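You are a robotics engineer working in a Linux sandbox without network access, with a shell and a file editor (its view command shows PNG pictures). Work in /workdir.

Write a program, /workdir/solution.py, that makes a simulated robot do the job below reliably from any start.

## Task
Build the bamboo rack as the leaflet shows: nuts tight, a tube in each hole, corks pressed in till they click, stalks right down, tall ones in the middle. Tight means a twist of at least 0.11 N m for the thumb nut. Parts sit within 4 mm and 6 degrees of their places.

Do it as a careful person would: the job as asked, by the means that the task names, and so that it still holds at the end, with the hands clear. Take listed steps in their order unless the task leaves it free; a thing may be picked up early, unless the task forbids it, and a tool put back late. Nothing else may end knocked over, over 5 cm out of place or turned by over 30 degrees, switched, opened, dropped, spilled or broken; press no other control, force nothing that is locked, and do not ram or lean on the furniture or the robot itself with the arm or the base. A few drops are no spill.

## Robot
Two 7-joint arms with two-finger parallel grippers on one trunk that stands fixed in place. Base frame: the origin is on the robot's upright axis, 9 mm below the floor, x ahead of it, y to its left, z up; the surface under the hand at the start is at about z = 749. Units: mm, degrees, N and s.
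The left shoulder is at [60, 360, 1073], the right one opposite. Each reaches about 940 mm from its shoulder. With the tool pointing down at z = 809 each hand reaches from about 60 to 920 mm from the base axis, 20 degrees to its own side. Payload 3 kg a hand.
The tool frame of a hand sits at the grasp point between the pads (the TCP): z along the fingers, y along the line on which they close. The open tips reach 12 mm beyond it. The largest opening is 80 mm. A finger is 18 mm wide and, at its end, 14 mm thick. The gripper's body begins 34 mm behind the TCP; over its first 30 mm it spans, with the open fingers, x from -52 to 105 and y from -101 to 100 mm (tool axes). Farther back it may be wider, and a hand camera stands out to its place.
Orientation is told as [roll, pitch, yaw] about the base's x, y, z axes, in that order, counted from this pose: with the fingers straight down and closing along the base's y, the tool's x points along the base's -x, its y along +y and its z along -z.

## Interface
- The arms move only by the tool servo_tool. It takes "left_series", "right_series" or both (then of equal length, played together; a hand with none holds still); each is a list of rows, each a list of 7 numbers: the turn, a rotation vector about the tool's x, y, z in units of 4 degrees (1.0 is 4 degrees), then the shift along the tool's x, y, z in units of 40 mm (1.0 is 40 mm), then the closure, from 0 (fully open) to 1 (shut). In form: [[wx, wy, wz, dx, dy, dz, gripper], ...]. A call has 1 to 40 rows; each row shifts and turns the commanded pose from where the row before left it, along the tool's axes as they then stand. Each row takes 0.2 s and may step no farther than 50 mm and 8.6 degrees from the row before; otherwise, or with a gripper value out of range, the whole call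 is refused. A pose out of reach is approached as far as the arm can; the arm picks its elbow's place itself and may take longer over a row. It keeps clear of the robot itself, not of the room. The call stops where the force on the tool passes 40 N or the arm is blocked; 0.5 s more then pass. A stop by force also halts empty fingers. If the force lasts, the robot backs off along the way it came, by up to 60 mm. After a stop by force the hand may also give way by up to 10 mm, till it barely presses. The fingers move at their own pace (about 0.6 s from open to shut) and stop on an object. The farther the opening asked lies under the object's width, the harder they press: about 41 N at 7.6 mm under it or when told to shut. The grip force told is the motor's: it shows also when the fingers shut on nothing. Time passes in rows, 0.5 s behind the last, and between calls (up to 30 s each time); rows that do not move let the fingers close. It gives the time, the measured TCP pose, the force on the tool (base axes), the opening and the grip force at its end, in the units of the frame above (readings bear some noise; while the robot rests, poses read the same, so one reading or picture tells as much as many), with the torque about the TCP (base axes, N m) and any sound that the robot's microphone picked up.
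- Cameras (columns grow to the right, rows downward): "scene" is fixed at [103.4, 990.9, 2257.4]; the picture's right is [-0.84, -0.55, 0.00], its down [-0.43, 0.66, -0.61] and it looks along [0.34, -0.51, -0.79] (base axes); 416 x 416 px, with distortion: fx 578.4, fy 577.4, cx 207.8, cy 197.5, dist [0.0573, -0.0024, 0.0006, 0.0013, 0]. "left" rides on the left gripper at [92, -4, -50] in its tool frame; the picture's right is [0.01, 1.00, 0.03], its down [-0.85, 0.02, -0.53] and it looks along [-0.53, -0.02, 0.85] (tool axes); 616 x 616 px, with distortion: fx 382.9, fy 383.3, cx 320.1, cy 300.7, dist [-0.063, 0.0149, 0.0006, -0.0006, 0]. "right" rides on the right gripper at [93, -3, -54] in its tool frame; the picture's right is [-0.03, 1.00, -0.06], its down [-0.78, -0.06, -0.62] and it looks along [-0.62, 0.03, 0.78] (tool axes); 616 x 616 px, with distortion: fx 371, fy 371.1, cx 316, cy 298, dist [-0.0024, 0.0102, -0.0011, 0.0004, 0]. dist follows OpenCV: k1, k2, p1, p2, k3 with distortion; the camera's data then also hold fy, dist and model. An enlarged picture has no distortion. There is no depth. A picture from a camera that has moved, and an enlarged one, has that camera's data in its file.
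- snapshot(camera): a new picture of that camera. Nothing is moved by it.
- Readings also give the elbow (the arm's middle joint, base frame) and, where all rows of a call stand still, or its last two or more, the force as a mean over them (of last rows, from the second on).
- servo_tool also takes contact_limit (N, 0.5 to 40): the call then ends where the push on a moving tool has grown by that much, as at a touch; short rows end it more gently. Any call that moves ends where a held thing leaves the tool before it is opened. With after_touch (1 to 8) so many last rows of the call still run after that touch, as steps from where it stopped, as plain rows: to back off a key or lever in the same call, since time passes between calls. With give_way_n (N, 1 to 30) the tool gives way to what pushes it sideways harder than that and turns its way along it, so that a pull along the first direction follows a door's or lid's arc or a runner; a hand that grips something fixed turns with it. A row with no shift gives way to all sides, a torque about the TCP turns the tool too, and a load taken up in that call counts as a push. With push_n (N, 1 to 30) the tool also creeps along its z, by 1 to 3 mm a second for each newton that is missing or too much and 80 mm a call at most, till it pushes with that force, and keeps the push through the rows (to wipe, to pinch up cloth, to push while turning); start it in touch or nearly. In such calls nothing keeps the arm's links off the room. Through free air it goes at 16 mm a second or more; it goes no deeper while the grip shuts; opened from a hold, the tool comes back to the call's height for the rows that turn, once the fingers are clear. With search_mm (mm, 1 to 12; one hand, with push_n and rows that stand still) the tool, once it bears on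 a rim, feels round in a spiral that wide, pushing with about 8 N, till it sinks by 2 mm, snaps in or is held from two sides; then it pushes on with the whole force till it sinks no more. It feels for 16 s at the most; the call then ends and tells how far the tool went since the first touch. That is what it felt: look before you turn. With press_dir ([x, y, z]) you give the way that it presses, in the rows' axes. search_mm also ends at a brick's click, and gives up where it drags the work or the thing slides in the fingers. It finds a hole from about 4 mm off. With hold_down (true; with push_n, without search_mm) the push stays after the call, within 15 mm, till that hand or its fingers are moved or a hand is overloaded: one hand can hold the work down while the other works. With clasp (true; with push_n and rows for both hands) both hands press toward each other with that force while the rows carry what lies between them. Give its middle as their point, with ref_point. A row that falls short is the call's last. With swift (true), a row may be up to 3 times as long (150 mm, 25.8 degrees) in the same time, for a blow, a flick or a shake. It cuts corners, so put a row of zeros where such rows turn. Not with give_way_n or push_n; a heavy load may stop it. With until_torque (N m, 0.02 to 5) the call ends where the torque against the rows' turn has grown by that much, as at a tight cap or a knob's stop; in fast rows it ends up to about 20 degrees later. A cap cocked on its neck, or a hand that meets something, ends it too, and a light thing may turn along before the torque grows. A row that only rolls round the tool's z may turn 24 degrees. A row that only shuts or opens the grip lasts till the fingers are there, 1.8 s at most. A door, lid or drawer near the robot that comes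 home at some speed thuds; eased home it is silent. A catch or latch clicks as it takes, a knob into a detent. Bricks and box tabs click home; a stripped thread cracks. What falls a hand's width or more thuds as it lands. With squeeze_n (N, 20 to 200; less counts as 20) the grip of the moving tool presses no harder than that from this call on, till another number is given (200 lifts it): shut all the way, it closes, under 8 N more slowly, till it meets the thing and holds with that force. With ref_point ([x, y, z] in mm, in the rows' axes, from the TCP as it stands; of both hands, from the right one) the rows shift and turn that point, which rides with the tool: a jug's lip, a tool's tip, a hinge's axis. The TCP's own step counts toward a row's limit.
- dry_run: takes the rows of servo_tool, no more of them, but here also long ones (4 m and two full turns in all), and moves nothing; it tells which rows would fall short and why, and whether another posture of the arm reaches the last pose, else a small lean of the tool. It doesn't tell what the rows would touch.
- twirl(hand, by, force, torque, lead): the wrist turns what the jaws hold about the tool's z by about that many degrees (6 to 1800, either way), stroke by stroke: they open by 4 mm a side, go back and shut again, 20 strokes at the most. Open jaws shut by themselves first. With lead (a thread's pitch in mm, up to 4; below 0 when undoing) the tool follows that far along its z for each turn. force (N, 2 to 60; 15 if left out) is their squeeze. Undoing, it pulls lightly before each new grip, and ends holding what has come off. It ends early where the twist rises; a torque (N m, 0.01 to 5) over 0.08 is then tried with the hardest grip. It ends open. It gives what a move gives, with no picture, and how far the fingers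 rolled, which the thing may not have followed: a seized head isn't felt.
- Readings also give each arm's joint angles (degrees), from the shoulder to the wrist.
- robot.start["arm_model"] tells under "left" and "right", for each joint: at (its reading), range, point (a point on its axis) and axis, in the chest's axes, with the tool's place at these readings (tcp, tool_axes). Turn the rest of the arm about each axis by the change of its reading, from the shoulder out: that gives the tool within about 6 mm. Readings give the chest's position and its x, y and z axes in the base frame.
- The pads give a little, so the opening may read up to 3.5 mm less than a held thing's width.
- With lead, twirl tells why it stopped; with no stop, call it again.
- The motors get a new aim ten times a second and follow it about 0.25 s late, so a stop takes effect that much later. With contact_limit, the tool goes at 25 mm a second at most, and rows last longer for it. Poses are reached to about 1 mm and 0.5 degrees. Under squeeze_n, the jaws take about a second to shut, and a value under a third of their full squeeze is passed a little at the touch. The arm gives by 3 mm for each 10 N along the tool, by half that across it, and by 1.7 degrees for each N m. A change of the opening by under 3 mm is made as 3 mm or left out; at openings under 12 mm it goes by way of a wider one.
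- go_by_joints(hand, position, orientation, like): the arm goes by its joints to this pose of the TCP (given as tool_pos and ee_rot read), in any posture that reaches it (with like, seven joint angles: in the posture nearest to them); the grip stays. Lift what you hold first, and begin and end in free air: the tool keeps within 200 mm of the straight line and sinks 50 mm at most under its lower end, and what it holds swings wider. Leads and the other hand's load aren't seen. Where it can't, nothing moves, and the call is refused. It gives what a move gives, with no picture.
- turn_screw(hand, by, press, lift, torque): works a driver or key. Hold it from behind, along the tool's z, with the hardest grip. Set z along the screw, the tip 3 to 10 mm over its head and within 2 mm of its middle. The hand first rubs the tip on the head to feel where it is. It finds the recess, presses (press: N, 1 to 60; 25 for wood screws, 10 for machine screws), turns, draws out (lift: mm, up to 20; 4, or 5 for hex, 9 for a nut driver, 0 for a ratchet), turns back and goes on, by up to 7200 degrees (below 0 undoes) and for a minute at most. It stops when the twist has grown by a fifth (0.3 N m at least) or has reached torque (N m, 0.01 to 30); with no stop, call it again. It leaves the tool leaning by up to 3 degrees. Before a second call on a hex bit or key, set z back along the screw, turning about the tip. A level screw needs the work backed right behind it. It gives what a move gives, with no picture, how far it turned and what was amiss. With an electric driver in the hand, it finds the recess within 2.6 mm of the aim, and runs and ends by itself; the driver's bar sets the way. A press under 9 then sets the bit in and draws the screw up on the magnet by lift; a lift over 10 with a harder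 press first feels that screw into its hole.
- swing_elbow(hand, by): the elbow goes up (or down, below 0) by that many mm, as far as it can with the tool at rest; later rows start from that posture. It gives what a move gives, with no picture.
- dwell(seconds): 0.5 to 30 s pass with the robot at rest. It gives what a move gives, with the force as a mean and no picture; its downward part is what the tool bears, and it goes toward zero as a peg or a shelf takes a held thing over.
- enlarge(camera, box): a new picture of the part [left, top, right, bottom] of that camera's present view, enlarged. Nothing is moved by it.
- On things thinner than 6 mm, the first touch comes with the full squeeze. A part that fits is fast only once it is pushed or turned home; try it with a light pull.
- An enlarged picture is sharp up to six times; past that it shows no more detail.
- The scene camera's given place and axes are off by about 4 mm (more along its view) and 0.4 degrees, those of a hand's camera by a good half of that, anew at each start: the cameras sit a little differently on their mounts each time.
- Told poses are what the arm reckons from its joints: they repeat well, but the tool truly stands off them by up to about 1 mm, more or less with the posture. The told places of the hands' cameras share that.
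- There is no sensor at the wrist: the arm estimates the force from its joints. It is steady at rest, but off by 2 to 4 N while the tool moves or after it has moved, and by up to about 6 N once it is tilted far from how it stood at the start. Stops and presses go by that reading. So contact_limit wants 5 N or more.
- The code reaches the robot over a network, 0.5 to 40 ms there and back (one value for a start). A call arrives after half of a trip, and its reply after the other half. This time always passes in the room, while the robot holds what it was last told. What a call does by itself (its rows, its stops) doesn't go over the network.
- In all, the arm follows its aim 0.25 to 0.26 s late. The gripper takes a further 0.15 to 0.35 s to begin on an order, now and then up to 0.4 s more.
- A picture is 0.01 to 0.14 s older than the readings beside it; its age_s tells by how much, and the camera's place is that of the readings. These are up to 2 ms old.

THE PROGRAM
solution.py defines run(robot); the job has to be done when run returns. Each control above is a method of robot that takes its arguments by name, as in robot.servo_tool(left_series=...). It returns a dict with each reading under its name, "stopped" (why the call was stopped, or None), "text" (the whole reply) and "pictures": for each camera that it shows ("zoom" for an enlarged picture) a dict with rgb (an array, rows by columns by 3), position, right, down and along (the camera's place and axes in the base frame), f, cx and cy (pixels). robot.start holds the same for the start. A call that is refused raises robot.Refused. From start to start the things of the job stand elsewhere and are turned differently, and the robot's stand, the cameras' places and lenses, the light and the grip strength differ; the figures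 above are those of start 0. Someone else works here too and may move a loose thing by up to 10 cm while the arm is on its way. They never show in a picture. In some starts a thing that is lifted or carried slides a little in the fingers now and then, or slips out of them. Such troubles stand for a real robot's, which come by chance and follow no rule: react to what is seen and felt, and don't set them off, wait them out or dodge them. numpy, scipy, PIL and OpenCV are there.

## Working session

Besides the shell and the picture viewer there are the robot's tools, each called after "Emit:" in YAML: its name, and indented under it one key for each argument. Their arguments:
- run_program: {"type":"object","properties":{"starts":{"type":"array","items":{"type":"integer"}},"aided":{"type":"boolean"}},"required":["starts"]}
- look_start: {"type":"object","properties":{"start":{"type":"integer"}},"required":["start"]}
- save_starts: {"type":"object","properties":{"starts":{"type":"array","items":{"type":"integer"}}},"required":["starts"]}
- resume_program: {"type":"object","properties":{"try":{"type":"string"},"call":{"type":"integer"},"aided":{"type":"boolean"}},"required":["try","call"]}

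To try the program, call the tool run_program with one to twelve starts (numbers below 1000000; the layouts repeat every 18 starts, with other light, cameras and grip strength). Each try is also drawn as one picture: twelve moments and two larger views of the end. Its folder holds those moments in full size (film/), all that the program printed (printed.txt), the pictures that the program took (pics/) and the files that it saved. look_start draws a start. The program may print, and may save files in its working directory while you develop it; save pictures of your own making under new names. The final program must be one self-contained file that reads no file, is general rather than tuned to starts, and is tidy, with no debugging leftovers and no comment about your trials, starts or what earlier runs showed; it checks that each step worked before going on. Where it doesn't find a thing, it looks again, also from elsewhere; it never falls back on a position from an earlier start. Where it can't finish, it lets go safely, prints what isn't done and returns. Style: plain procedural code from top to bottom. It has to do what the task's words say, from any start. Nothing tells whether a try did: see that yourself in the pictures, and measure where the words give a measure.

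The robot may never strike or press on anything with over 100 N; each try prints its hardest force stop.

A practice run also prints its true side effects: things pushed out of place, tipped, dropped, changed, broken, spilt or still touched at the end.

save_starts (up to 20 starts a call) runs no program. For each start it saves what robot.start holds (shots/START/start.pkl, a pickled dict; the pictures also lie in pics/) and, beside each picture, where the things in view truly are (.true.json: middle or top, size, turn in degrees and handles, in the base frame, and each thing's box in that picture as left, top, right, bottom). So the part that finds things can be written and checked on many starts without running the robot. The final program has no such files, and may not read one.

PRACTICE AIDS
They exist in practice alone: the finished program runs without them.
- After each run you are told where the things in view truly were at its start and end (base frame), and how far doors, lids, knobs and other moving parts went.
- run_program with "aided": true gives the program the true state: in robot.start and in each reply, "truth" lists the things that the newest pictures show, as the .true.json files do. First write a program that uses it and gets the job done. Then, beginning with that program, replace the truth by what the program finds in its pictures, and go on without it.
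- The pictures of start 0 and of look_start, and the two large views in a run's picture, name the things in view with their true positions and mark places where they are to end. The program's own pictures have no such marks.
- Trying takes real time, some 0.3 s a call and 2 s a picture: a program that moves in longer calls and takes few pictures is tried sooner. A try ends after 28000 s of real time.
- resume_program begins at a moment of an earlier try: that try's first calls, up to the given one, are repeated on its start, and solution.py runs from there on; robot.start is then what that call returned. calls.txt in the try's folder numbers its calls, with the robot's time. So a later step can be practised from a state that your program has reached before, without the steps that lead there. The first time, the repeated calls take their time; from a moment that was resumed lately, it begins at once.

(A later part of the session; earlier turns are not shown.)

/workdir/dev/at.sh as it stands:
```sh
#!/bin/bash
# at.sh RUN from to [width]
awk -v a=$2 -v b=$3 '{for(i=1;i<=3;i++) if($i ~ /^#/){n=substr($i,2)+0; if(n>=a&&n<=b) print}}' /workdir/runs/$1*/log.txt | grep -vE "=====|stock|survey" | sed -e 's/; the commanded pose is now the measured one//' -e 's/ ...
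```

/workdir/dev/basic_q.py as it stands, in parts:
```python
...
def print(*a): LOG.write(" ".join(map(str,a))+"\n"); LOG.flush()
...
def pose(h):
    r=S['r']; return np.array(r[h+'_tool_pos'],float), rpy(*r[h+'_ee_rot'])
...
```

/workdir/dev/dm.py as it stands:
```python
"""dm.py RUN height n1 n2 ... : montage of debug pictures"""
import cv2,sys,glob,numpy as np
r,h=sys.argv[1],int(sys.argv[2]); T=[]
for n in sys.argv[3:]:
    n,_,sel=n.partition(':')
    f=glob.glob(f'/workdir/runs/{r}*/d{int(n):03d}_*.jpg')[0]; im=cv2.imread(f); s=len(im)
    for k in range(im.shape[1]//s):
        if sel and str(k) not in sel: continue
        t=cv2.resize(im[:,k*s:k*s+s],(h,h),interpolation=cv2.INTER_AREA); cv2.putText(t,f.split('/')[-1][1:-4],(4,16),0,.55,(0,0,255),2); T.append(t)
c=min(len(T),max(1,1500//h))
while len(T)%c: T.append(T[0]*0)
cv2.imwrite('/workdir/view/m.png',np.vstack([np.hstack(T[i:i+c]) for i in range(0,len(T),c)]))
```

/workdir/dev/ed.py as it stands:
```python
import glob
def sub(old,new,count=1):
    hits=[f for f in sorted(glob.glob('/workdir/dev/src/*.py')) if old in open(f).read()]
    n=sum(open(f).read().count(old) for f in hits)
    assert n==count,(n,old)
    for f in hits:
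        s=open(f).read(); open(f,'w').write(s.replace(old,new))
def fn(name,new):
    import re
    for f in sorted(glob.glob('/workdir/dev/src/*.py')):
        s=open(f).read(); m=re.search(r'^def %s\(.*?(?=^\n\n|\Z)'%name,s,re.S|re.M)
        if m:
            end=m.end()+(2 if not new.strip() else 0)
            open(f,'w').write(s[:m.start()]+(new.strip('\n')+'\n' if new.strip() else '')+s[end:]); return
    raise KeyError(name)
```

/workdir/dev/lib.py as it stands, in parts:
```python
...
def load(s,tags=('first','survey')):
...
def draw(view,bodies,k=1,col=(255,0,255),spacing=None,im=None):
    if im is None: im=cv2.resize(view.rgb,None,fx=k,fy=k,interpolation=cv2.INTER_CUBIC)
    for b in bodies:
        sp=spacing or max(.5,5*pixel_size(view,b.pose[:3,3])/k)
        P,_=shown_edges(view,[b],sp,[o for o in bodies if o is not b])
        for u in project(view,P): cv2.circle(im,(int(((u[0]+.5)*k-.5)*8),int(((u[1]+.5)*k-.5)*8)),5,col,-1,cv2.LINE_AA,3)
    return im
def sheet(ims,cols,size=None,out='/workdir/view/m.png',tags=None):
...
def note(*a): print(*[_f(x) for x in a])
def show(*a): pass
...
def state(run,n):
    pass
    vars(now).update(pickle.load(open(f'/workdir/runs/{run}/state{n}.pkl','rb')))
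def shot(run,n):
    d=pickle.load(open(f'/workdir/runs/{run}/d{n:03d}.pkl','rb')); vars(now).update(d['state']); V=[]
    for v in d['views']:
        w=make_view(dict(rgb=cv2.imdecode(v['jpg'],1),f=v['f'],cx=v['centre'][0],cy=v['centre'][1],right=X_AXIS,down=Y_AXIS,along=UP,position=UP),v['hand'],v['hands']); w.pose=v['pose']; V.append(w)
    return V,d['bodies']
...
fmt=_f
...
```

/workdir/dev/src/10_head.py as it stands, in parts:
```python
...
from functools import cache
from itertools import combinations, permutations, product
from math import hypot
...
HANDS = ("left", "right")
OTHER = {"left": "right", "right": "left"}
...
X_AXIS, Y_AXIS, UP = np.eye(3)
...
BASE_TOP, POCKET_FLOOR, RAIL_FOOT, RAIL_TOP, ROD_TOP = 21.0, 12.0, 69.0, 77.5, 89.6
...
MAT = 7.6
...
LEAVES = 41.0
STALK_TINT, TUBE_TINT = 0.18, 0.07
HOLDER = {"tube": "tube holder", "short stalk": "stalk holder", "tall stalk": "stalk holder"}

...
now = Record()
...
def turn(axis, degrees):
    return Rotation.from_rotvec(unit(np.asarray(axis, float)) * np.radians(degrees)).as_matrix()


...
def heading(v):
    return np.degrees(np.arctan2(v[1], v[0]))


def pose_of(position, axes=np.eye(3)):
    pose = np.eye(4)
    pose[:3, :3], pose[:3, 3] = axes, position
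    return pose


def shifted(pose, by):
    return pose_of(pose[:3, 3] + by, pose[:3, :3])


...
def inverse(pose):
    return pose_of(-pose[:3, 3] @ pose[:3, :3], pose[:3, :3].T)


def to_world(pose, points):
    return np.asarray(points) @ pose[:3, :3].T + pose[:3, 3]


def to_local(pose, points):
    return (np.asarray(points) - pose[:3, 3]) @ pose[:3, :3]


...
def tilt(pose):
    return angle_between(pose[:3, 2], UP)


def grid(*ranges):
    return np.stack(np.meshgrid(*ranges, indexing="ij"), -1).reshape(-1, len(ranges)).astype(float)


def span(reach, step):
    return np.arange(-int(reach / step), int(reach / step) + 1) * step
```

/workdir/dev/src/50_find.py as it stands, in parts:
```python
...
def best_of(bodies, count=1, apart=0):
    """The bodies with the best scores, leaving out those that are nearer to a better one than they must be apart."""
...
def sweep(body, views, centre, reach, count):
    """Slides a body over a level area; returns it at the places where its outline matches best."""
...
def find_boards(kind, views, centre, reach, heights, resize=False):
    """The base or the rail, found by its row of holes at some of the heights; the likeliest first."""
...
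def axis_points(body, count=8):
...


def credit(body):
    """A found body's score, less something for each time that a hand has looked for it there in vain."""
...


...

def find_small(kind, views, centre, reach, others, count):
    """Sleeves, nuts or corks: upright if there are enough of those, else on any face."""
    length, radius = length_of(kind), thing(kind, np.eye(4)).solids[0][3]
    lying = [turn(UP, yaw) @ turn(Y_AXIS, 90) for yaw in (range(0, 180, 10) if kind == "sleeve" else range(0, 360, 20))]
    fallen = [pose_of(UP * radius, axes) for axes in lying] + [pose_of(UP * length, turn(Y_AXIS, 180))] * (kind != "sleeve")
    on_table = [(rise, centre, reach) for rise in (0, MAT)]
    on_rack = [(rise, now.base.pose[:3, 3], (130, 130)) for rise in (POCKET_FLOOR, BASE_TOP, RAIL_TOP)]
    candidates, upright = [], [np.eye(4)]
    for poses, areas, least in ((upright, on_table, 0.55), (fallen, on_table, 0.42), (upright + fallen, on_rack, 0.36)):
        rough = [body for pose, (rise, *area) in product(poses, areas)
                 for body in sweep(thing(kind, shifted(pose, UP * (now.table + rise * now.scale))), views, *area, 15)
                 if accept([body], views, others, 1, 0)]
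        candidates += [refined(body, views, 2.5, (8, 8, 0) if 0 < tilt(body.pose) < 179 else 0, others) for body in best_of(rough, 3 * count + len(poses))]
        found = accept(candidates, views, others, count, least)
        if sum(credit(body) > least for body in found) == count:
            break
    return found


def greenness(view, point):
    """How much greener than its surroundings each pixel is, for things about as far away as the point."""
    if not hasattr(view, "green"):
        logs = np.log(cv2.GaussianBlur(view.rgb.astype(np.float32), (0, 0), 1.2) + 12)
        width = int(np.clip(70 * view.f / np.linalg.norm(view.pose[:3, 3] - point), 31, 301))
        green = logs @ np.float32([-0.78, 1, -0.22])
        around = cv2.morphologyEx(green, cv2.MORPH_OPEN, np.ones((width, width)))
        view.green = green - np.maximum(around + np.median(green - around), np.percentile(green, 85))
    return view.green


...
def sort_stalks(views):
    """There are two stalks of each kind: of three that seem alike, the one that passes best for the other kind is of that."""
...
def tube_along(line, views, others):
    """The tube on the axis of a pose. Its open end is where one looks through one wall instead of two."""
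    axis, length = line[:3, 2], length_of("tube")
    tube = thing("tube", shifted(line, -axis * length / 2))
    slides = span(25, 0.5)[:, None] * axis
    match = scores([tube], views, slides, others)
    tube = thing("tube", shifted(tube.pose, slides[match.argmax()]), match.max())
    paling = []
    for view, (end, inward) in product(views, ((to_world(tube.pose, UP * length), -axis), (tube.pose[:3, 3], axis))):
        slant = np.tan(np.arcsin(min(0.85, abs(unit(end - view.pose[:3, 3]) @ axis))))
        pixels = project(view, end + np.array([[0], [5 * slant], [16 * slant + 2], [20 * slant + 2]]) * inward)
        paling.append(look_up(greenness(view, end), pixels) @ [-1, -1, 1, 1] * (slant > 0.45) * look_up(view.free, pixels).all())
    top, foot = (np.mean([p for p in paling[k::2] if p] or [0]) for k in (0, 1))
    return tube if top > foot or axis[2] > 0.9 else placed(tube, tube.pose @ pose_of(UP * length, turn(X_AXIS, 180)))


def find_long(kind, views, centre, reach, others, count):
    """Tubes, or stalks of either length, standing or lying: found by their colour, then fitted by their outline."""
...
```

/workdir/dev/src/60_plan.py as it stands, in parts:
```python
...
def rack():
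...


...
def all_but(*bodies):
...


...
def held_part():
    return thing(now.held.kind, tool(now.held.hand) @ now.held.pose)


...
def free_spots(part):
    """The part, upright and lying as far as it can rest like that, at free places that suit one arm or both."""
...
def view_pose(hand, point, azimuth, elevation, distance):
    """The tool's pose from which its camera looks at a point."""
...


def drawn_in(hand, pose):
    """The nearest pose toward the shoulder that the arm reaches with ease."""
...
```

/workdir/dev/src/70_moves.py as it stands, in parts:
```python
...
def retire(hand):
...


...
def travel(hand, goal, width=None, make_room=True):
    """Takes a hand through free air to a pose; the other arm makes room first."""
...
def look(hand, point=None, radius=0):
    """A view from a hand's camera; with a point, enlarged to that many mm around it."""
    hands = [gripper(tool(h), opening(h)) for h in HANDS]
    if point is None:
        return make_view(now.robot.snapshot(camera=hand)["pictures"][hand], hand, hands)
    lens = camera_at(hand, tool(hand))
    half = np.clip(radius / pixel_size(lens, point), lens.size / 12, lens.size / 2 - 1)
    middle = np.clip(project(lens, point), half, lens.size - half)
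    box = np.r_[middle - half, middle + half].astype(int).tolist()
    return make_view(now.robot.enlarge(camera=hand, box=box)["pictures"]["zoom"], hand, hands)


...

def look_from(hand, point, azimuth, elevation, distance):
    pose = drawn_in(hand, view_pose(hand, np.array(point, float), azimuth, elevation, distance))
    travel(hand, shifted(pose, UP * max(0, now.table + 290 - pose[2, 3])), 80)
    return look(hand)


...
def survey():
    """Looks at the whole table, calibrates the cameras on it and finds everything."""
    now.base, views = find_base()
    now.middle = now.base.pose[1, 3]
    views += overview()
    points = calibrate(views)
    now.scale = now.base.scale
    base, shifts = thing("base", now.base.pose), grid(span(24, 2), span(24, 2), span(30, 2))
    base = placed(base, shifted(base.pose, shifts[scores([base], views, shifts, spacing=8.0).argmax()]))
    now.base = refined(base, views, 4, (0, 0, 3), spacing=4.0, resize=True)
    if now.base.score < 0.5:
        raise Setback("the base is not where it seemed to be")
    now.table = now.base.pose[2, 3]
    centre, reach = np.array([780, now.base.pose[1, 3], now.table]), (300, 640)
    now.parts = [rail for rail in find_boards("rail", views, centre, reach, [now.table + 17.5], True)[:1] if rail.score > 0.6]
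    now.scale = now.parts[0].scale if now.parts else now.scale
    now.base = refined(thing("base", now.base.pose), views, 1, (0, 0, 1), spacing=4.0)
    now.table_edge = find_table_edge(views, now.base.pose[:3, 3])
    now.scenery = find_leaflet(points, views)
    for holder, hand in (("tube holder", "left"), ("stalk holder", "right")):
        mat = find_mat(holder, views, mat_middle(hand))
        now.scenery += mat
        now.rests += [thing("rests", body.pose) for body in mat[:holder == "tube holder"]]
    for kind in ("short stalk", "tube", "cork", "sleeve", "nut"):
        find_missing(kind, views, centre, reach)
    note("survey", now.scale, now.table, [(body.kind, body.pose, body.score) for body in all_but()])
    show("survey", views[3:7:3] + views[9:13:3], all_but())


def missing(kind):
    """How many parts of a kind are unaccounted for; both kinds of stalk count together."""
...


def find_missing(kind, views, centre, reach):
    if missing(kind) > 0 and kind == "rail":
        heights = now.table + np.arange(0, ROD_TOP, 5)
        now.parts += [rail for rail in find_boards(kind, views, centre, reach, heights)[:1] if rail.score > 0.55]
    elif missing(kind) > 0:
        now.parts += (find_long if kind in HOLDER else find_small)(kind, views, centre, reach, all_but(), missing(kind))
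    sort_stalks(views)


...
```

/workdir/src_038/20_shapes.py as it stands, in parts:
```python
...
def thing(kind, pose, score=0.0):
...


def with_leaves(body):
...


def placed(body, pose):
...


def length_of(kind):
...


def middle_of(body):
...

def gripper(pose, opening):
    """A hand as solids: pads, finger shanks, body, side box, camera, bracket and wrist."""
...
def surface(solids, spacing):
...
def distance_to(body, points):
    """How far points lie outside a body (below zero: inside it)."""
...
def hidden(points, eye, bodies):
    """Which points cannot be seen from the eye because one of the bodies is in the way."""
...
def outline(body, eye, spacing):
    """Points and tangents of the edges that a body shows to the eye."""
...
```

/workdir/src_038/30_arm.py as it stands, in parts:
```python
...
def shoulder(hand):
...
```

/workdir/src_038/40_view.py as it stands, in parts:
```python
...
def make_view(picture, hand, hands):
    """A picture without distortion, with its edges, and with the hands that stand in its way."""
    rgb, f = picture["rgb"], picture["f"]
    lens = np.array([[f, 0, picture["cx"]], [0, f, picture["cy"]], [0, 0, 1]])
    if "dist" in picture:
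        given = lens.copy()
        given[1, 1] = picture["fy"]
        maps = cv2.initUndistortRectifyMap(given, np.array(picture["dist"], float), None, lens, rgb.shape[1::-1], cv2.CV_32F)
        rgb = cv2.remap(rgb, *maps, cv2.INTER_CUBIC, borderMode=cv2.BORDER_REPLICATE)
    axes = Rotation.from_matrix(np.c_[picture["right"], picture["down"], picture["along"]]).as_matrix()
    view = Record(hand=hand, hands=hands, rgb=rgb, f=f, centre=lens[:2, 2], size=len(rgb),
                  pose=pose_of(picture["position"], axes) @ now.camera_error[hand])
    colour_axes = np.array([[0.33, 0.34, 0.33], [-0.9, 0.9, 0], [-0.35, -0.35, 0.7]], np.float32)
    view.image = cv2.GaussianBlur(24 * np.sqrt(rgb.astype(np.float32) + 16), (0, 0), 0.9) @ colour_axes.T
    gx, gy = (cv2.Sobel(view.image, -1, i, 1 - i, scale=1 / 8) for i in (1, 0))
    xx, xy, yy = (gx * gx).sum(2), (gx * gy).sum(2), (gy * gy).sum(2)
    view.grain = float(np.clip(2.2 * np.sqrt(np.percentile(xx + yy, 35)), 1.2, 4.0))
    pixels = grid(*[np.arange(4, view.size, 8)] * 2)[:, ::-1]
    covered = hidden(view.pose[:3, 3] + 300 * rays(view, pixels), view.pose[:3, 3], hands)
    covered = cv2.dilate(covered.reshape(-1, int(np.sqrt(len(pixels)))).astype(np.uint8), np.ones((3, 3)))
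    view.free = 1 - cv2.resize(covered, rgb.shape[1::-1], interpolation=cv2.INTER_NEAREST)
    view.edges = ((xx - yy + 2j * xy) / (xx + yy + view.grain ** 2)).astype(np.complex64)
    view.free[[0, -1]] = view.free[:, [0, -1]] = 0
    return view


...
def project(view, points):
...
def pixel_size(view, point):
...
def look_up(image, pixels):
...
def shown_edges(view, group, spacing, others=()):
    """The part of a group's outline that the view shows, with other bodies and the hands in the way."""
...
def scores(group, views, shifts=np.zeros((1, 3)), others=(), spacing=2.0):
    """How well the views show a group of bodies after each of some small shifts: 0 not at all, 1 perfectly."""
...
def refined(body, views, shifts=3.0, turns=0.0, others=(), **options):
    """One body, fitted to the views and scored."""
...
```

View /workdir/view/m.png

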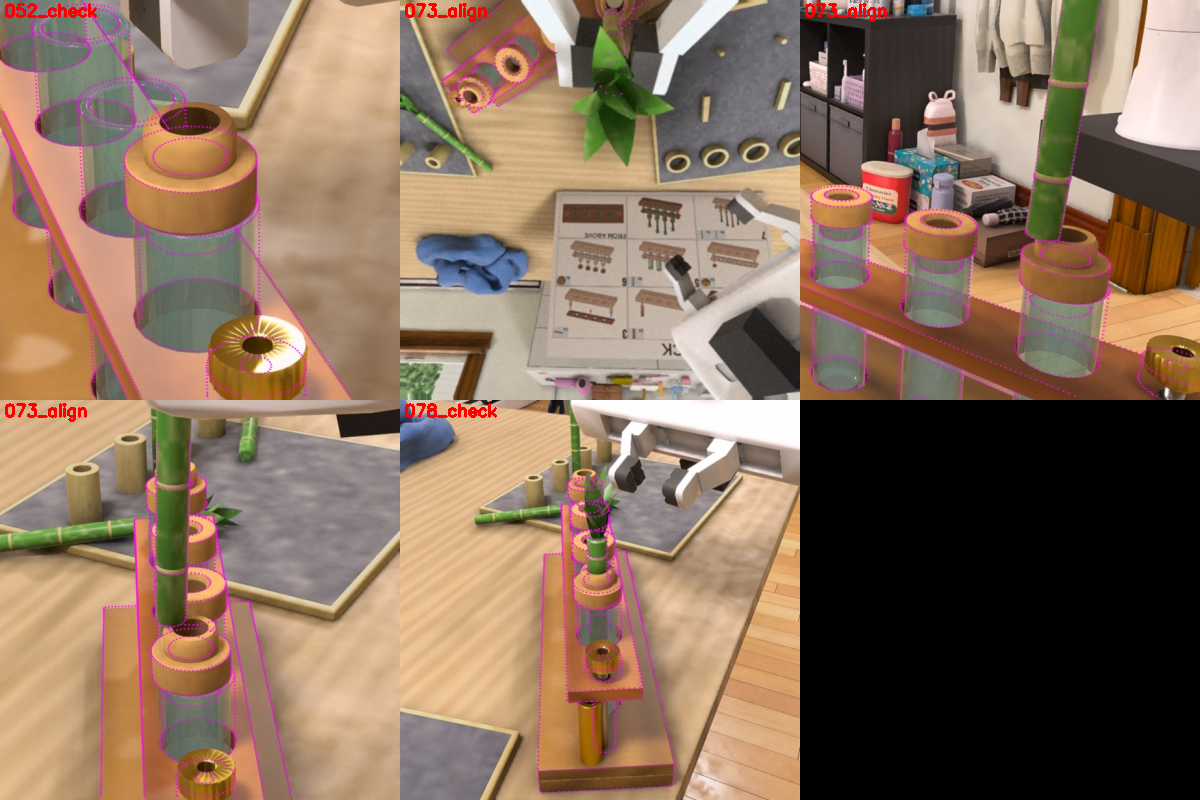

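```bash
cd /workdir/dev; cat > t16.py <<'E'
"""t16.py RUN_startS:kind[:x,y,z] ... : crop of the last stock's raw views around a part"""
exec(open('lib.py').read())
ims=[];tags=[]
for a in sys.argv[1:]:
    run,kind,*at=a.split(':'); n=int(sorted(glob.glob(f'/workdir/runs/{run}/d*stock.jpg'))[-1].split('/')[-1][1:4])
    V,B=shot(run,n); P=[b for b in now.parts if kind in b.kind]
    print(run,[fmt([b.pose,b.score]) for b in P],'table',fmt(now.table))
    p=np.array(at[0].split(','),float) if at else middle_of(P[-1])
    v=min(V,key=lambda v:np.linalg.norm(project(v,p)-[308,250])+500*(look_up(v.free,project(v,p))==0))
    im=cv2.copyMakeBorder(draw(v,B,2),400,400,400,400,0); u=(project(v,p)*2+400).astype(int)
    ims.append(im[u[1]-170:u[1]+170,u[0]-170:u[0]+170]); tags.append(run)
sheet(ims,min(5,len(ims)),300,tags=tags)
E
python3 t16.py 042_start1:sleeve:615,196,754 042_start21:sleeve:829,260,759 042_start58:nut:724,-75,741 042_start41:tube:894,263,751 042_start2:cork:700,-150,750; grep -h SABOT ../runs/042_start2/log.txt | tail -1
```

```text
042_start1 ['[<[600.1 176.8 753.8] z[0.62 0.78 0.02] x55> 0.74]'] table 748.3
042_start21 ['[<[661.5 383.2 753.4] z[0.99 0.01 0.13] x0> 0.66]'] table 748.5
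042_start58 ['[<[1073.9 95.2 743.9] z[-0.02 -0.94 -0.34] x84> 0.72]'] table 731.9
042_start41 ['[<[882.8 308.7 751.9] z[0.22 -0.98 -0.02] x12> 0.69]'] table 737.3
042_start2 ['[<[947.5 144.6 762.9] z[0 0 -1] x176> 0.7]'] table 742.6
1774  1279 #625 SABOTAGE cork 1 11 <[726.9 -257 823.6] z[0 0 1] x40>
```

View /workdir/view/m.png

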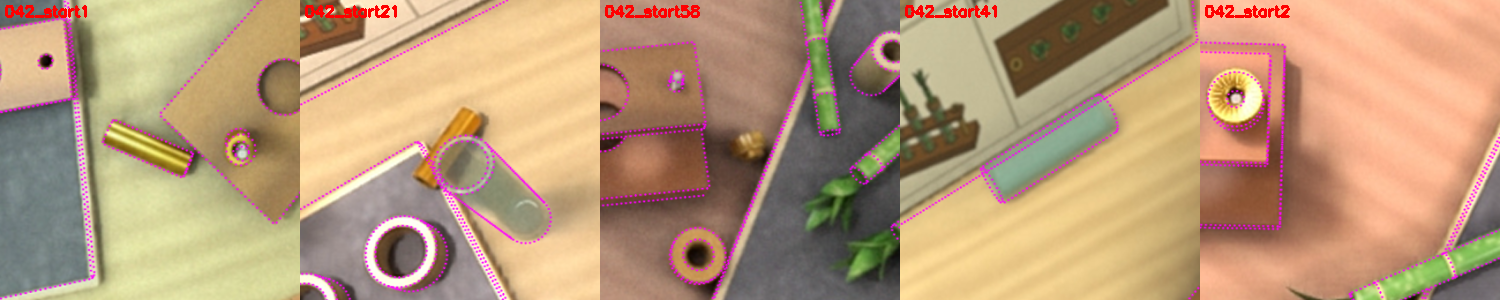

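```bash
cd /workdir; n=$(grep -h "plan tall" runs/042_start24/log.txt | head -1 | awk '{print $3}' | tr -d '#'); dev/at.sh 042_start24 $n $((n+34)) 210 | grep -v "regis\|trued\|watch\|^#[0-9]*  l"; cd dev; python3 dm.py 042_start24 350 $(grep -h "pic.*align" ../runs/042_start24/log.txt | awk -v n=$n '{if (substr($3,2)+0>n) print $5}' | sed -n '1p')
```

```text
#731 in place [short stalk -75 16.4] 0.59 [-0.39 0.88 -1.23 0.41 -0.35 -0]
#731 pic 71 check
#731 plan tall stalk right lean 60 [2.77 0 158.6] pick <[772.6 -369.3 898.6] z[-0.15 0.85 -0.5] x100> 25.5 8.64 put <[664.9 -20.2 906.6] z[-0.56 0.66 -0.5] x130> 25.5 8.41 True
#732  r 17 [] -> [781 -416.2 1029.1] e[0.2 0 1.6] F[0 1.5 -2] w25.1 
#733  r 6 [] -> [781.3 -416.3 926.4] e[0.5 -0.1 0.3] F[-0.7 0.6 -1.4] w25.1 
#734 sighted tall stalk 0.64 [0.25 -0.64 0.02 0 0 0]
#734 pic 72 pick
#735  r 2 [] -> [777.9 -400.5 915.9] e[-0.2 -0.7 -0.2] F[-0.3 -0.1 -1.2] w25.1 
#736  r 10 [[CL 8]] -> [772.7 -369.6 898.5] e[-0.1 0.4 -0.1] F[-1.5 0.2 -1.5] w25.1 
#737  r 2 [[squeeze_n 20]] -> [772.7 -369.6 898.5] e[-0.1 0.2 -0.1] F[-1.5 0.2 -1.5] w11.0 
#738  r 5 [] -> [772.7 -369.6 946.5] e[0 0 0] F[-1 0.7 -2.7] w11.0 
#739  r 20 [] -> [682.8 -49.3 1018.3] e[0.2 -0.5 0.7] F[-1.3 1.2 -1.5] w11.0 
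#739 SABOTAGE stalk 10 11 <[681.1 -47.1 859.8] z[0 0 1] x-52>
#740  r 4 [] -> [664.5 -19.6 1024.7] e[-0.4 0.6 0.2] F[-1.4 0 -1.7] w19.4 
#741  r 1 [] -> [664.6 -19.7 1024.6] e[-0.2 0.3 0] F[-1.4 0 -1.7] w19.4 
#742  r 2 [] -> [664.6 -19.7 1024.5] e[-0.2 0.2 -0.1] F[-1.4 -0.1 -1.8] w18.2 
#743  r 4 [] -> [664.6 -19.7 1024.5] e[-0.3 0.5 -0] F[-1.3 0 -1.8] w18.2 
#748 measured 0.45 [0.71 0.73 -0.57 -0.06 0.43 -0.11] rack 0.55 [-0.33 0.44 0.43 0.15] host 0.7 [-0.08 -0.15 -0.15]
#748 pic 73 align
#748 error [-12.5 14.4 -11.5 5.09 4.51 -0]
#749  r 5 [] -> [664.7 -19.3 1026.2] e[0 0.1 0.4] F[-1.2 0.7 -1.3] w17.9 
#754 measured 0.51 [0.12 -0.75 0.1 0.19 -0.18 0.58] rack 0.51 [-0.26 -0.21 0.22 0.11] host 0.66 [-2.35 2.64 -0.03]
#754 pic 74 align
#754 error [-11.6 13.9 -20 3.92 2.63 -0]
#755  r 4 [] -> [660 -15.6 1018.5] e[-0.1 0.3 -0] F[-0.8 0.9 -1.6] w17.9 
#760 measured 0.45 [-0.93 1.65 -1.95 -0.11 -0.75 -0.54] rack 0.57 [-0.76 -0.39 0.17 -0.03] host 0.7 [-2.26 2.58 -0.13]
#760 pic 75 align
#760 error [-13.6 13.2 -12 4.77 4.79 0]
#761  r 5 [] -> [659.4 -14.7 1019.6] e[0.2 0.5 -0] F[0.4 1.5 -1.7] w17.5 
#761 SETBACK the tall stalk would not line up
#762  r 1 [] -> [661.1 -18.2 1019.5] e[-0.4 -0.4 -0.1] F[-1.4 1.8 -0.8] w17.5 
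#763  r 4 [] -> [661.7 -18.1 1019.6] e[0.2 -0.3 -0] F[-2.3 1 0] w17.5 
```

View /workdir/view/m.png

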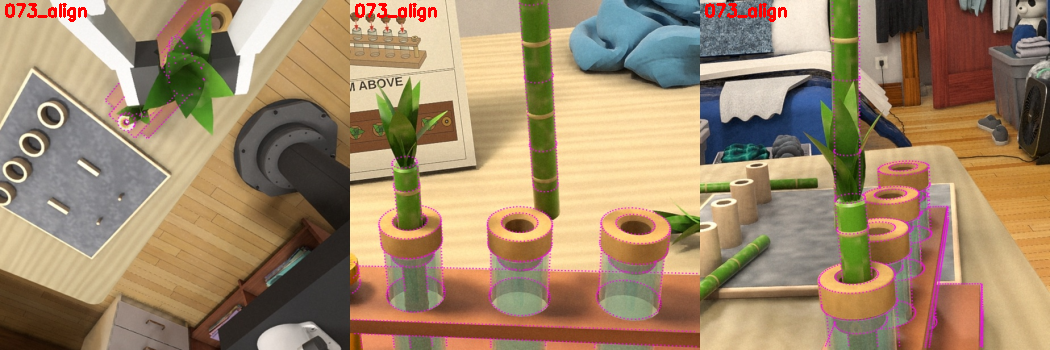

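```bash
cd /workdir/dev; cat > _t.py <<'E'
exec(open('lib.py').read())
import re
for f in sorted(glob.glob('/workdir/runs/0[234]*/log.txt')):
    if f.split('/')[-2][:3] in('033','034','035','036','037') : continue
    first=False
    for l in open(f):
        m=re.search(r'#(\d+) plan ([a-z ]+?) (left|right) lean (\S+)',l)
        if m: k=m[2]+m[4]; first=True
        m=re.search(r'#(\d+) error \[(.*)\]',l)
        if m and first:
            first=False; v=np.array(m[2].split(),float)
            if abs(v[2]+12)>4 or np.linalg.norm(v[3:])>4: print(f.split('/')[-2],m[1],k,v.round(),end=' | ')
print()
n=sorted(int(f.split('state')[1][:-4]) for f in glob.glob('/workdir/runs/042_start24/state*'))[-1]
state('042_start24',n); S=free_spots(held_part()); print(len(S), fmt(now.held.pose), now.held.width)
E
python3 _t.py
```

```text
030_start68 848 tall stalk75 [-9. -2. -7. -1.  3. -0.] | 032_start75 637 cork15 [  2.   3. -20.  13. -24.  -0.] | 038_start73 606 short stalk75 [ -1.   2. -18.  -0.   0.   0.] | 038_start81 412 tube-15 [  0.   0. -16.   1.   1.   0.] | 039_start84 487 short stalk90 [-6.  1. -8.  0.  1. -0.] | 042_start0 574 cork75 [ -1.   2. -13.  -4.   2.  -0.] | 042_start0 809 short stalk75 [-1. -1. -8.  0.  0.  0.] | 042_start24 748 tall stalk60 [-12.  14. -12.   5.   5.  -0.] | 042_start24 842 tall stalk90 [-18.   7. -12.   2.   6.   0.] | 042_start29 759 cork0 [-3.  1. -6.  1. -0. -0.] | 042_start29 875 tall stalk60 [ 3. -1. -1.  0. -1.  0.] | 
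8 <[-49 -1.51 118.6] z[0.48 0.02 -0.88] x179> 10.6
```

```bash
cd /workdir/dev; ls ../runs/042_start21/pics | tail -4; ls ../runs/042_start21/pics | wc -l; grep -c "snapshot\|enlarge" ../runs/042_start21/calls.txt; tail -5 ../runs/042_start21/calls.txt | cut -c1-150; ls ../runs/042_start29/pics | wc -l; grep -c "snapshot\|enlarge" ../runs/042_start29/calls.txt
```

```text
503_left.json
503_left.png
506_left.json
506_left.png
266
130
458 971.5 s servo_tool
459 972.8 s servo_tool
460 972.8 s snapshot
461 979.2 s servo_tool
462 980.5 s servo_tool
510
252
```

```bash
cd /workdir/dev; cat >> lib.py <<'E'
def stocks(run):
    "(state call before, call at the end) of each take_stock of a run"
    import re
    out=[];last=0
    for l in open(f'/workdir/runs/{run}/log.txt'):
        if m:=re.search(r'#(\d+) =====',l): last=int(m[1])
        if m:=re.search(r'#(\d+) stock ',l): out.append((last,int(m[1])))
    return out
def stock_views(run,a,b):
    state(run,a); now.rests=[thing('rests',r.pose) for r in now.rests]
    C=[int(l.split()[0]) for l in open(f'/workdir/runs/{run}/calls.txt') if 'snapshot' in l or 'enlarge' in l]
    fs=sorted([f for f in glob.glob(f'/workdir/runs/{run}/pics/*.png') if '/000_' not in f],key=lambda f:int(f.split('/')[-1].split('_')[0])); V=[]
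    for c,f in zip(C,fs):
        if a<c<=b:
            p=json.load(open(f[:-4]+'.json')); p['rgb']=cv2.imread(f)[...,::-1].copy(); h='left' if 'left' in f else 'right'
            cam=pose_of(p['position'],Rotation.from_matrix(np.c_[p["right"],p["down"],p["along"]]).as_matrix())
            V.append(make_view(p,h,[gripper(cam@inverse(now.camera[h]),80)]))
    return V
def crops(V,B,p,half=40,n=6,size=200):
    ims=[]
    for v in [v for v in V if look_up(v.free,project(v,p))][:n]:
        k=3; r=int(half/pixel_size(v,p)*k); im=cv2.copyMakeBorder(draw(v,B,k),400,400,400,400,0); u=(project(v,p)*k+400).astype(int)
        ims.append(cv2.resize(im[u[1]-r:u[1]+r,u[0]-r:u[0]+r],(size,size)))
    return ims+[np.zeros((size,size,3),np.uint8)]*(n-len(ims))
E
cat > _t.py <<'E'
exec(open('lib.py').read())
ims=[]
for run,kind,p,i in (('042_start21','sleeve',[829,260,759],0),('042_start58','nut',[724,-75,741],3)):
    S=stocks(run); V=stock_views(run,*S[i]); p=np.array(p,float); print(S[i],len(V),missing(kind))
    best=[]
    for yaw,t in product(range(0,360,20),(0,30,45,60,75,90,120,150)):
        R=turn(UP,yaw)@turn(Y_AXIS,t); b=thing(kind,pose_of(p-R[:,2]*length_of(kind)/2,R))
        sh=grid(span(3,1),span(3,1),span(3,1)); m=scores([b],V,sh); b=placed(b,shifted(b.pose,sh[m.argmax()])); b.score=m.max(); best.append(b)
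    b=refined(best_of(best)[0],V,2,5,all_but()); print(fmt(b.pose),b.score,tilt(b.pose),fmt(middle_of(b)),now.table,[fmt(scores([b],[v])[0]) for v in V])
    ims+=crops(V,[b],p,30,6,170)
    t=time.time(); f=find_small(kind,V,np.array([740, now.middle, now.table]), (340, 640),all_but(),1)[0]; print(time.time()-t,fmt(f.pose),f.score,[fmt(scores([f],[v],others=all_but())[0]) for v in V])
    ims+=crops(V,[f],middle_of(f),30,3,170)
sheet(ims,9)
E
python3 _t.py
```

```text
(88, 128) 12 1
<[845 243.5 754.1] z[-0.67 0.71 0.22] x140> 0.637936122381865 77.08306641420964 [829.6 259.9 759.2] 748.5434583656221 ['0.54', '0', '0', '0', '0', '0.48', '0.55', '0.63', '0.45', '0.74', '0.71', '0.75']
56.863736629486084 <[661.5 380.6 753.8] z[0.99 0.06 0.11] x1> 0.6532292932057552 ['0', '0', '0', '0', '0', '0.69', '0', '0.44', '0.48', '0.12', '0.81', '0.54']
(308, 348) 12 1
<[727 -78.1 735.3] z[-0.12 0.47 0.87] x100> 0.33245446375296817 29.124098890385632 [726.3 -75.3 740.5] 731.8975723882254 ['0.3', '0.32', '0.34', '0.46', '0.37', '0.16', '0.29', '0.01', '0', '0', '0', '0.15']
74.22852420806885 <[1067 95.3 743.9] z[-0.01 -0.94 -0.34] x84> 0.7668103641933866 ['0', '0.77', '0', '0', '0', '0', '0', '0', '0', '0', '0', '0']
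```

View /workdir/view/m.png

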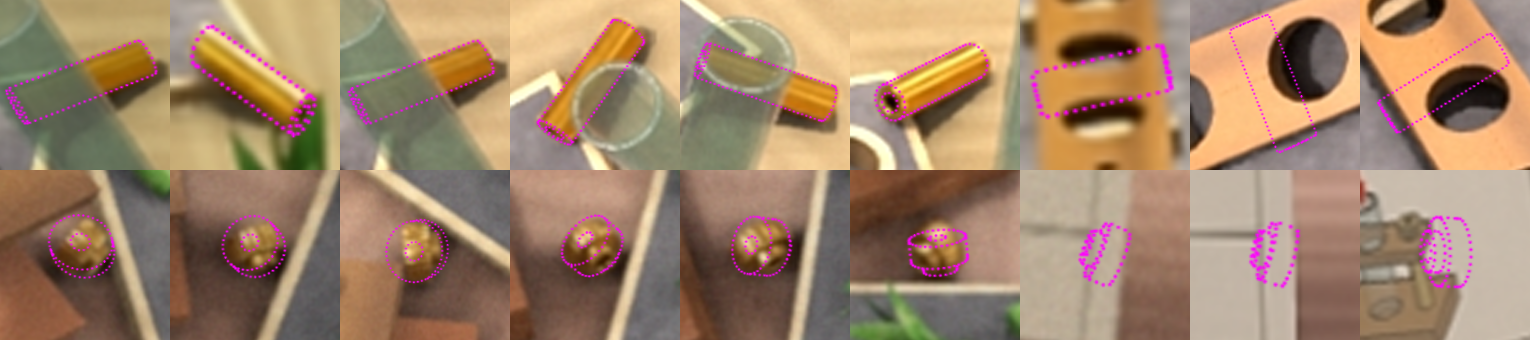

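```bash
cd /workdir/dev; cat > _t.py <<'E'
exec(open('lib.py').read())
def tint(view, point, ax):
    logs = np.log(cv2.GaussianBlur(view.rgb.astype(np.float32), (0, 0), 1.2) + 12)
    width = int(np.clip(70 * view.f / np.linalg.norm(view.pose[:3, 3] - point), 31, 301))
    green = logs @ np.float32(ax)
    around = cv2.morphologyEx(green, cv2.MORPH_OPEN, np.ones((width, width)))
    return green - np.maximum(around + np.median(green - around), np.percentile(green, 85))
for d in sorted(glob.glob('/workdir/runs/039*')+glob.glob('/workdir/runs/042*')):
    V,B=shot(d.split('/')[-1],1); out=''
    for ax in ([.5,.5,-1],[0.1,.9,-1]):
        T=[tint(v,now.base.pose[:3,3],ax) for v in V]; R={}
        for b in B:
            if b.kind in('nut','sleeve','cork','short stalk','rail','base'):
                P=axis_points(b) if b.kind!='base' else to_world(b.pose,[[x,25,20] for x in span(100,25)])
                x=[look_up(t,project(v,P)).mean() for v,t in zip(V,T) if look_up(v.free,project(v,P)).all()]
                if x: R.setdefault(b.kind,[]).append(np.mean(x))
        out+=' | '+' '.join('%s %.2f'%(k[:2],(min if k in('nut','sleeve') else max)(R.get(k,[0]))) for k in ('nut','sleeve','cork','short stalk','rail','base'))
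    print(d[-3:],out)
E
python3 _t.py
```

```text
105  | nu 0.36 sl -0.01 co 0.06 sh -0.11 ra -0.13 ba 0.13 | nu 0.28 sl -0.05 co -0.02 sh 0.03 ra -0.21 ba 0.03
106  | nu 0.16 sl 0.03 co -0.11 sh -0.04 ra 0.12 ba -0.05 | nu 0.11 sl 0.01 co -0.11 sh 0.17 ra 0.05 ba -0.13
t82  | nu 0.75 sl 0.20 co 0.05 sh 0.33 ra 0.04 ba 0.09 | nu 0.71 sl 0.17 co 0.01 sh 0.51 ra 0.02 ba 0.06
t83  | nu 0.26 sl 0.13 co -0.09 sh 0.01 ra -0.13 ba -0.01 | nu 0.23 sl 0.16 co -0.10 sh 0.17 ra -0.16 ba -0.05
t84  | nu 0.23 sl 0.31 co -0.04 sh 0.13 ra -0.02 ba 0.01 | nu 0.21 sl 0.35 co -0.03 sh 0.31 ra -0.02 ba -0.02
t89  | nu 0.40 sl 0.25 co 0.18 sh 0.15 ra -0.04 ba 0.07 | nu 0.39 sl 0.26 co 0.11 sh 0.33 ra -0.08 ba 0.03
t90  | nu 0.34 sl 0.42 co 0.08 sh 0.21 ra -0.01 ba 0.08 | nu 0.33 sl 0.40 co 0.09 sh 0.37 ra -0.04 ba 0.07
t92  | nu 0.49 sl 0.08 co -0.02 sh 0.27 ra 0.17 ba -0.03 | nu 0.50 sl 0.12 co -0.04 sh 0.46 ra 0.16 ba -0.05
t95  | nu 0.21 sl 0.34 co 0.04 sh 0.09 ra 0.06 ba 0.07 | nu 0.22 sl 0.31 co -0.02 sh 0.30 ra 0.01 ba 0.04
t97  | nu 0.09 sl 0.14 co -0.07 sh 0.10 ra 0.06 ba 0.08 | nu 0.10 sl 0.18 co -0.03 sh 0.36 ra 0.06 ba 0.09
rt0  | nu 0.18 sl 0.28 co -0.07 sh -0.02 ra -0.01 ba -0.09 | nu 0.13 sl 0.26 co -0.10 sh 0.17 ra -0.05 ba -0.11
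rt1  | nu 0.39 sl 0.24 co -0.12 sh -0.11 ra -0.05 ba 0.01 | nu 0.37 sl 0.26 co -0.12 sh 0.09 ra -0.07 ba 0.01
rt2  | nu 0.55 sl -0.10 co 0.09 sh 0.10 ra -0.21 ba -0.07 | nu 0.49 sl -0.05 co 0.09 sh 0.31 ra -0.23 ba -0.08
t21  | nu 0.39 sl 0.63 co -0.03 sh 0.24 ra 0.11 ba 0.03 | nu 0.37 sl 0.59 co -0.08 sh 0.44 ra 0.07 ba 0.01
t24  | nu 0.35 sl 0.16 co -0.11 sh 0.18 ra -0.10 ba -0.02 | nu 0.32 sl 0.19 co -0.09 sh 0.37 ra -0.13 ba -0.08
t29  | nu 0.17 sl 0.16 co 0.12 sh 0.11 ra 0.02 ba 0.07 | nu 0.21 sl 0.20 co 0.09 sh 0.29 ra -0.02 ba 0.06
t41  | nu 0.12 sl 0.23 co -0.05 sh -0.10 ra -0.11 ba -0.01 | nu 0.14 sl 0.22 co -0.10 sh 0.07 ra -0.12 ba -0.03
t58  | nu 0.33 sl 0.38 co 0.20 sh 0.17 ra 0.01 ba 0.03 | nu 0.31 sl 0.38 co 0.16 sh 0.36 ra -0.01 ba 0.01
```

```bash
cd /workdir/dev; cat > _e.py <<'E'
from ed import *
sub('''STALK_TINT, TUBE_TINT = 0.18, 0.07
''','''# Colours as weights of the logarithms of red, green and blue, and how strongly things show them.
GREEN, BRASS = (-0.78, 1, -0.22), (0.5, 0.5, -1)
STALK_TINT, TUBE_TINT, BRASS_TINT = 0.18, 0.07, 0.15
''')
sub('''size=len(rgb),
''','''size=len(rgb), tints={},
''')
fn('greenness','''
def tint(view, point, colour=GREEN):
    """How much more of a colour than its surroundings each pixel has, for things about as far away as the point."""
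    if colour not in view.tints:
        amount = np.log(cv2.GaussianBlur(view.rgb.astype(np.float32), (0, 0), 1.2) + 12) @ np.float32(colour)
        width = int(np.clip(70 * view.f / np.linalg.norm(view.pose[:3, 3] - point), 31, 301))
        around = cv2.morphologyEx(amount, cv2.MORPH_OPEN, np.ones((width, width)))
        view.tints[colour] = amount - np.maximum(around + np.median(amount - around), np.percentile(amount, 85))
    return view.tints[colour]
''')
fn('tinted','''
def tinted(points, views, level, others=(), quorum=3, colour=GREEN):
    """For each point, the share of the views in which it has the colour; less if fewer views than the quorum show it."""
    coloured, seen = np.zeros((2, len(points)))
    opaque = [body for body in others if body.kind not in HOLDER]
    for view in views:
        pixels = project(view, points)
        free = look_up(view.free, pixels) * ~hidden(points, view.pose[:3, 3], opaque)
        coloured += free * np.clip(look_up(tint(view, points[len(points) // 2], colour), pixels) / level - 0.5, 0, 1)
        seen += free
    return coloured / np.maximum(seen, quorum)
''')
sub('greenness(view, end)','tint(view, end)')
fn('accept','''
def plausible(body, views, others):
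    """Whether a body is on the table, stands inside nothing, rests on something and shows in more than one view."""
    axis, core = axis_points(body), body.solids[0][3] / 2
    if to_local(now.table_edge, middle_of(body))[0] < -10 or any(
            distance_to(other, axis).min() < (-2.5 if other.kind == "mat" else core)
            for other in others if other.kind != HOLDER.get(body.kind)):
        return False
    skin = to_world(body.pose, surface(with_leaves(body).solids, 4.0))
    gaps = [skin[:, 2].min() - now.table] + [distance_to(other, skin).min() for other in (*others, *now.rests)]
    shown = (len(shown_edges(view, [body], 5.0, others)[0]) / len(outline(body, view.pose[:3, 3], 5.0)[0]) for view in views)
    return gaps[0] > (-8 if body.kind in HOLDER else -3.5) and min(gaps) < 4.5 and sum(shown) > 1.8


def accept(candidates, views, others, count, least):
    """The best of the plausible candidates."""
    taken = []
    for body in sorted(candidates, key=credit, reverse=True):
        if len(taken) < count and body.score > least and plausible(body, views, [*others, *taken]):
            taken.append(body)
    return taken


def by_gleam(bodies, views):
    """Found bodies, the best first, after those that should be of brass and look so have been given a better score."""
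    if bodies and bodies[0].kind != "cork":
        gleams = tinted(np.vstack([axis_points(body) for body in bodies]), views, BRASS_TINT, colour=BRASS)
        for body, gleam in zip(bodies, gleams.reshape(len(bodies), -1).mean(1)):
            body.score += 0.2 * gleam
    return sorted(bodies, key=credit, reverse=True)
''')
fn('find_small','''
def find_small(kind, views, centre, reach, others, count):
    """So many sleeves, nuts or corks and a few runners-up: on end, or failing that on their sides or on the rack."""
    length, radius = length_of(kind), thing(kind, np.eye(4)).solids[0][3]
    on_end = [np.eye(4)] + [pose_of(UP * length, turn(Y_AXIS, 180))] * (kind != "sleeve")
    yaws = range(0, 180, 10) if kind == "sleeve" else range(0, 360, 20)
    lying = [pose_of(UP * radius, turn(UP, yaw) @ turn(Y_AXIS, 90)) for yaw in yaws]
    on_table = [(rise, centre, reach) for rise in (0, MAT)]
    on_rack = [(rise, now.base.pose[:3, 3], (130, 130)) for rise in (POCKET_FLOOR, BASE_TOP, RAIL_TOP)]
    candidates = []
    for poses, areas in ((on_end, on_table), (lying, on_table), (on_end + lying, on_rack)):
        rough = [body for pose, (rise, *area) in product(poses, areas)
                 for body in sweep(thing(kind, shifted(pose, UP * (now.table + rise * now.scale))), views, *area, 60)]
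        rough = islice((body for body in by_gleam(rough, views) if plausible(body, views, others)), 6 * count + len(poses))
        fitted = [refined(body, views, 2.5, (12, 12, 0) if 1 < tilt(body.pose) < 179 else 0, others) for body in rough]
        candidates += by_gleam(fitted, views)
        found = accept(candidates, views, others, count + 3, 0.33)
        if sum(credit(body) > 0.62 for body in found) >= count:
            break
    return found
''')
sub('import combinations, permutations, product','import combinations, islice, permutations, product')
fn('look_from','''
def look_from(hand, point, azimuth, elevation, distance, radius=0):
    pose = drawn_in(hand, view_pose(hand, point, azimuth, elevation, distance))
    travel(hand, shifted(pose, UP * max(0, now.table + 290 - pose[2, 3])), 80)
    return look(hand, point, radius)
''')
sub('''with a point, enlarged to that many mm around it."""''','''with a radius, enlarged to that many mm around the point."""''')
sub('    if point is None:\n','    if not radius:\n')
fn('find_missing','''
def look_closer(part):
    """A small part as enlarged views from several sides show it, in a list that is empty if it is not there."""
    point = middle_of(part)
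    hand = min(HANDS, key=lambda hand: np.linalg.norm(point - shoulder(hand)))
    retire(OTHER[hand])
    views = [look_from(hand, point, heading(point - shoulder(hand)) + azimuth, elevation, 400, 55)
             for azimuth, elevation in ((-65, 55), (0, 48), (0, 85), (65, 55))]
    found = [seen for seen in find_small(part.kind, views, point, (0, 0), all_but(), 1)
             if seen.score > 0.45 and np.linalg.norm(middle_of(seen) - point) < 25]
    note("closer", part.kind, part.pose, part.score, [(seen.pose, seen.score) for seen in found])
    show("closer", views, found[:1])
    now.vain += [] if found else [point]
    return found[:1]


def find_missing(kind, views, centre, reach):
    """Adds the parts of a kind that are unaccounted for to the loose parts, as far as they can be found."""
    if missing(kind) <= 0:
        return
    if kind == "rail":
        heights = now.table + np.arange(0, ROD_TOP, 5)
        now.parts += [rail for rail in find_boards(kind, views, centre, reach, heights)[:1] if rail.score > 0.55]
    elif kind in HOLDER:
        now.parts += find_long(kind, views, centre, reach, all_but(), missing(kind))
    else:
        for part in find_small(kind, views, centre, reach, all_but(), missing(kind)):
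            if missing(kind) > 0 and plausible(part, views, all_but()):
                now.parts += [part] if credit(part) > 0.65 and tilt(part.pose) < 1 else look_closer(part)
    sort_stalks(views)
''')
sub('''    if missing(kind) <= 0:
        return
    if kind == "rail":''','''    if missing(kind) > 0 and kind == "rail":''')
sub('''    elif kind in HOLDER:
        now.parts += find_long(kind, views, centre, reach, all_but(), missing(kind))
    else:''','''    elif missing(kind) > 0 and kind in HOLDER:
        now.parts += find_long(kind, views, centre, reach, all_but(), missing(kind))
    elif missing(kind) > 0:''')
E
python3 _e.py; cat > t17.py <<'E'
"""t17.py RUN kinds : replays the finder on each take_stock that had something to find"""
exec(open('lib.py').read())
for d in sorted(glob.glob(f'/workdir/runs/{sys.argv[1]}*')):
    run=d.split('/')[-1]; done=set()
    for a,b in stocks(run):
        state(run,a)
        for kind in sys.argv[2].split(','):
            if missing(kind)>0 and not now.held and (kind,len(now.mounted)) not in done and os.path.exists(f'{d}/state{b}.pkl'):
                done.add((kind,len(now.mounted)))
                state(run,b); old=[p for p in now.parts if p.kind.split()[-1]==kind.split()[-1]]
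                V=stock_views(run,a,b); t=time.time()
                F=(find_long if kind in HOLDER else find_small)(kind,V,np.array([740, now.middle, now.table]), (340, 640),all_but(),missing(kind))
                print(run[4:],a,kind,'%ds'%(time.time()-t),'old',fmt([middle_of(old[-1]).round(),round(tilt(old[-1].pose)),old[-1].score]) if old else '','new',' '.join(fmt([middle_of(f).round(),round(tilt(f.pose)),f.score]) for f in F[:1]),fmt([f.score for f in F[1:]]),flush=True)
E
(timeout 570 python3 t17.py 042 sleeve > _a.txt 2>&1 & timeout 570 python3 t17.py 042 nut,cork > _b.txt 2>&1; wait); cat _a.txt _b.txt
```

```text
start0 92 sleeve 4s old [[737 219 782] 0 0.78] new [[737 218 782] 0 0.96] []
start1 69 sleeve 69s old [[615 196 754] 89 0.75] new [[615 196 754] 89 0.87] [0.51 0.48 0.41]
start2 69 sleeve 60s old [[681 186 756] 90 0.72] new [[681 186 756] 90 0.83] [0.45 0.39 0.39]
start21 88 sleeve 62s old [[685 381 756] 82 0.67] new [[684 377 757] 83 0.78] [0.78 0.77 0.73]
start24 67 sleeve 3s old [[647 143 764] 0 0.82] new [[647 143 764] 0 0.98] [0.42 0.36 0.34]
start24 138 sleeve 4s old [[647 143 764] 0 0.83] new [[647 143 764] 0 0.99] [0.45 0.42 0.36]
start29 70 sleeve 76s old [[818 257 771] 0 0.75] new [[603 148 785] 0 0.97] [0.57 0.48 0.45]
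start29 121 sleeve 3s old [[802 145 763] 0 0.85] new [[802 145 763] 0 1.05] []
start41 87 sleeve 3s old [[709 503 768] 0 0.74] new [[709 503 768] 0 0.92] [0.48 0.34]
start58 69 sleeve 4s old [[586 210 755] 0 0.84] new [[586 211 755] 0 1.02] [0.37 0.37]
start58 141 sleeve 3s old [[747 296 762] 0 0.78] new [[747 296 762] 0 0.96] [0.36]
start0 431 cork 118s old [[644 -76 764] 95 0.61] new [[644 -76 764] 95 0.61] [0.37 0.36 0.34]
start2 191 nut 7s old [[535 -332 749] 0 0.72] new [[535 -332 749] 0 0.92] []
start2 259 nut 7s old [[677 -156 749] 0 0.8] new [[677 -156 749] 0 0.96] [0.36]
start2 525 cork 8s old [[947 145 753] 180 0.71] new [[947 145 753] 180 0.71] []
start2 628 cork 8s old [[727 -258 761] 0 0.89] new [[727 -258 761] 0 0.89] []
start24 239 nut 7s old [[593 -347 744] 0 0.72] new [[593 -347 744] 0 0.92] []
start24 349 nut 8s old [[639 -409 745] 0 0.78] new [[639 -409 745] 0 0.96] []
start24 506 cork 9s old [[656 -338 748] 0 0.88] new [[656 -338 748] 0 0.88] []
start24 637 cork 8s old [[745 -463 748] 0 0.8] new [[745 -463 748] 0 0.8] []
start29 237 nut 7s old [[685 -180 753] 0 0.83] new [[685 -180 753] 0 0.96] []
start29 491 cork 8s old [[684 -215 749] 0 0.63] new [[728 -352 757] 0 0.85] [0.7]
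start29 597 cork 8s old [[732 -188 756] 0 0.93] new [[731 -188 757] 0 0.93] []
start29 706 cork 9s old [[632 -79 747] 0 0.59] new [[634 -80 749] 180 0.71] []
start41 193 nut 8s old [[695 11 744] 0 0.72] new [[695 11 744] 0 0.89] []
start58 308 nut 91s old [[1067 90 742] 110 0.75] new [[725 -76 741] 87 0.52] [0.46 0.45 0.43]
```

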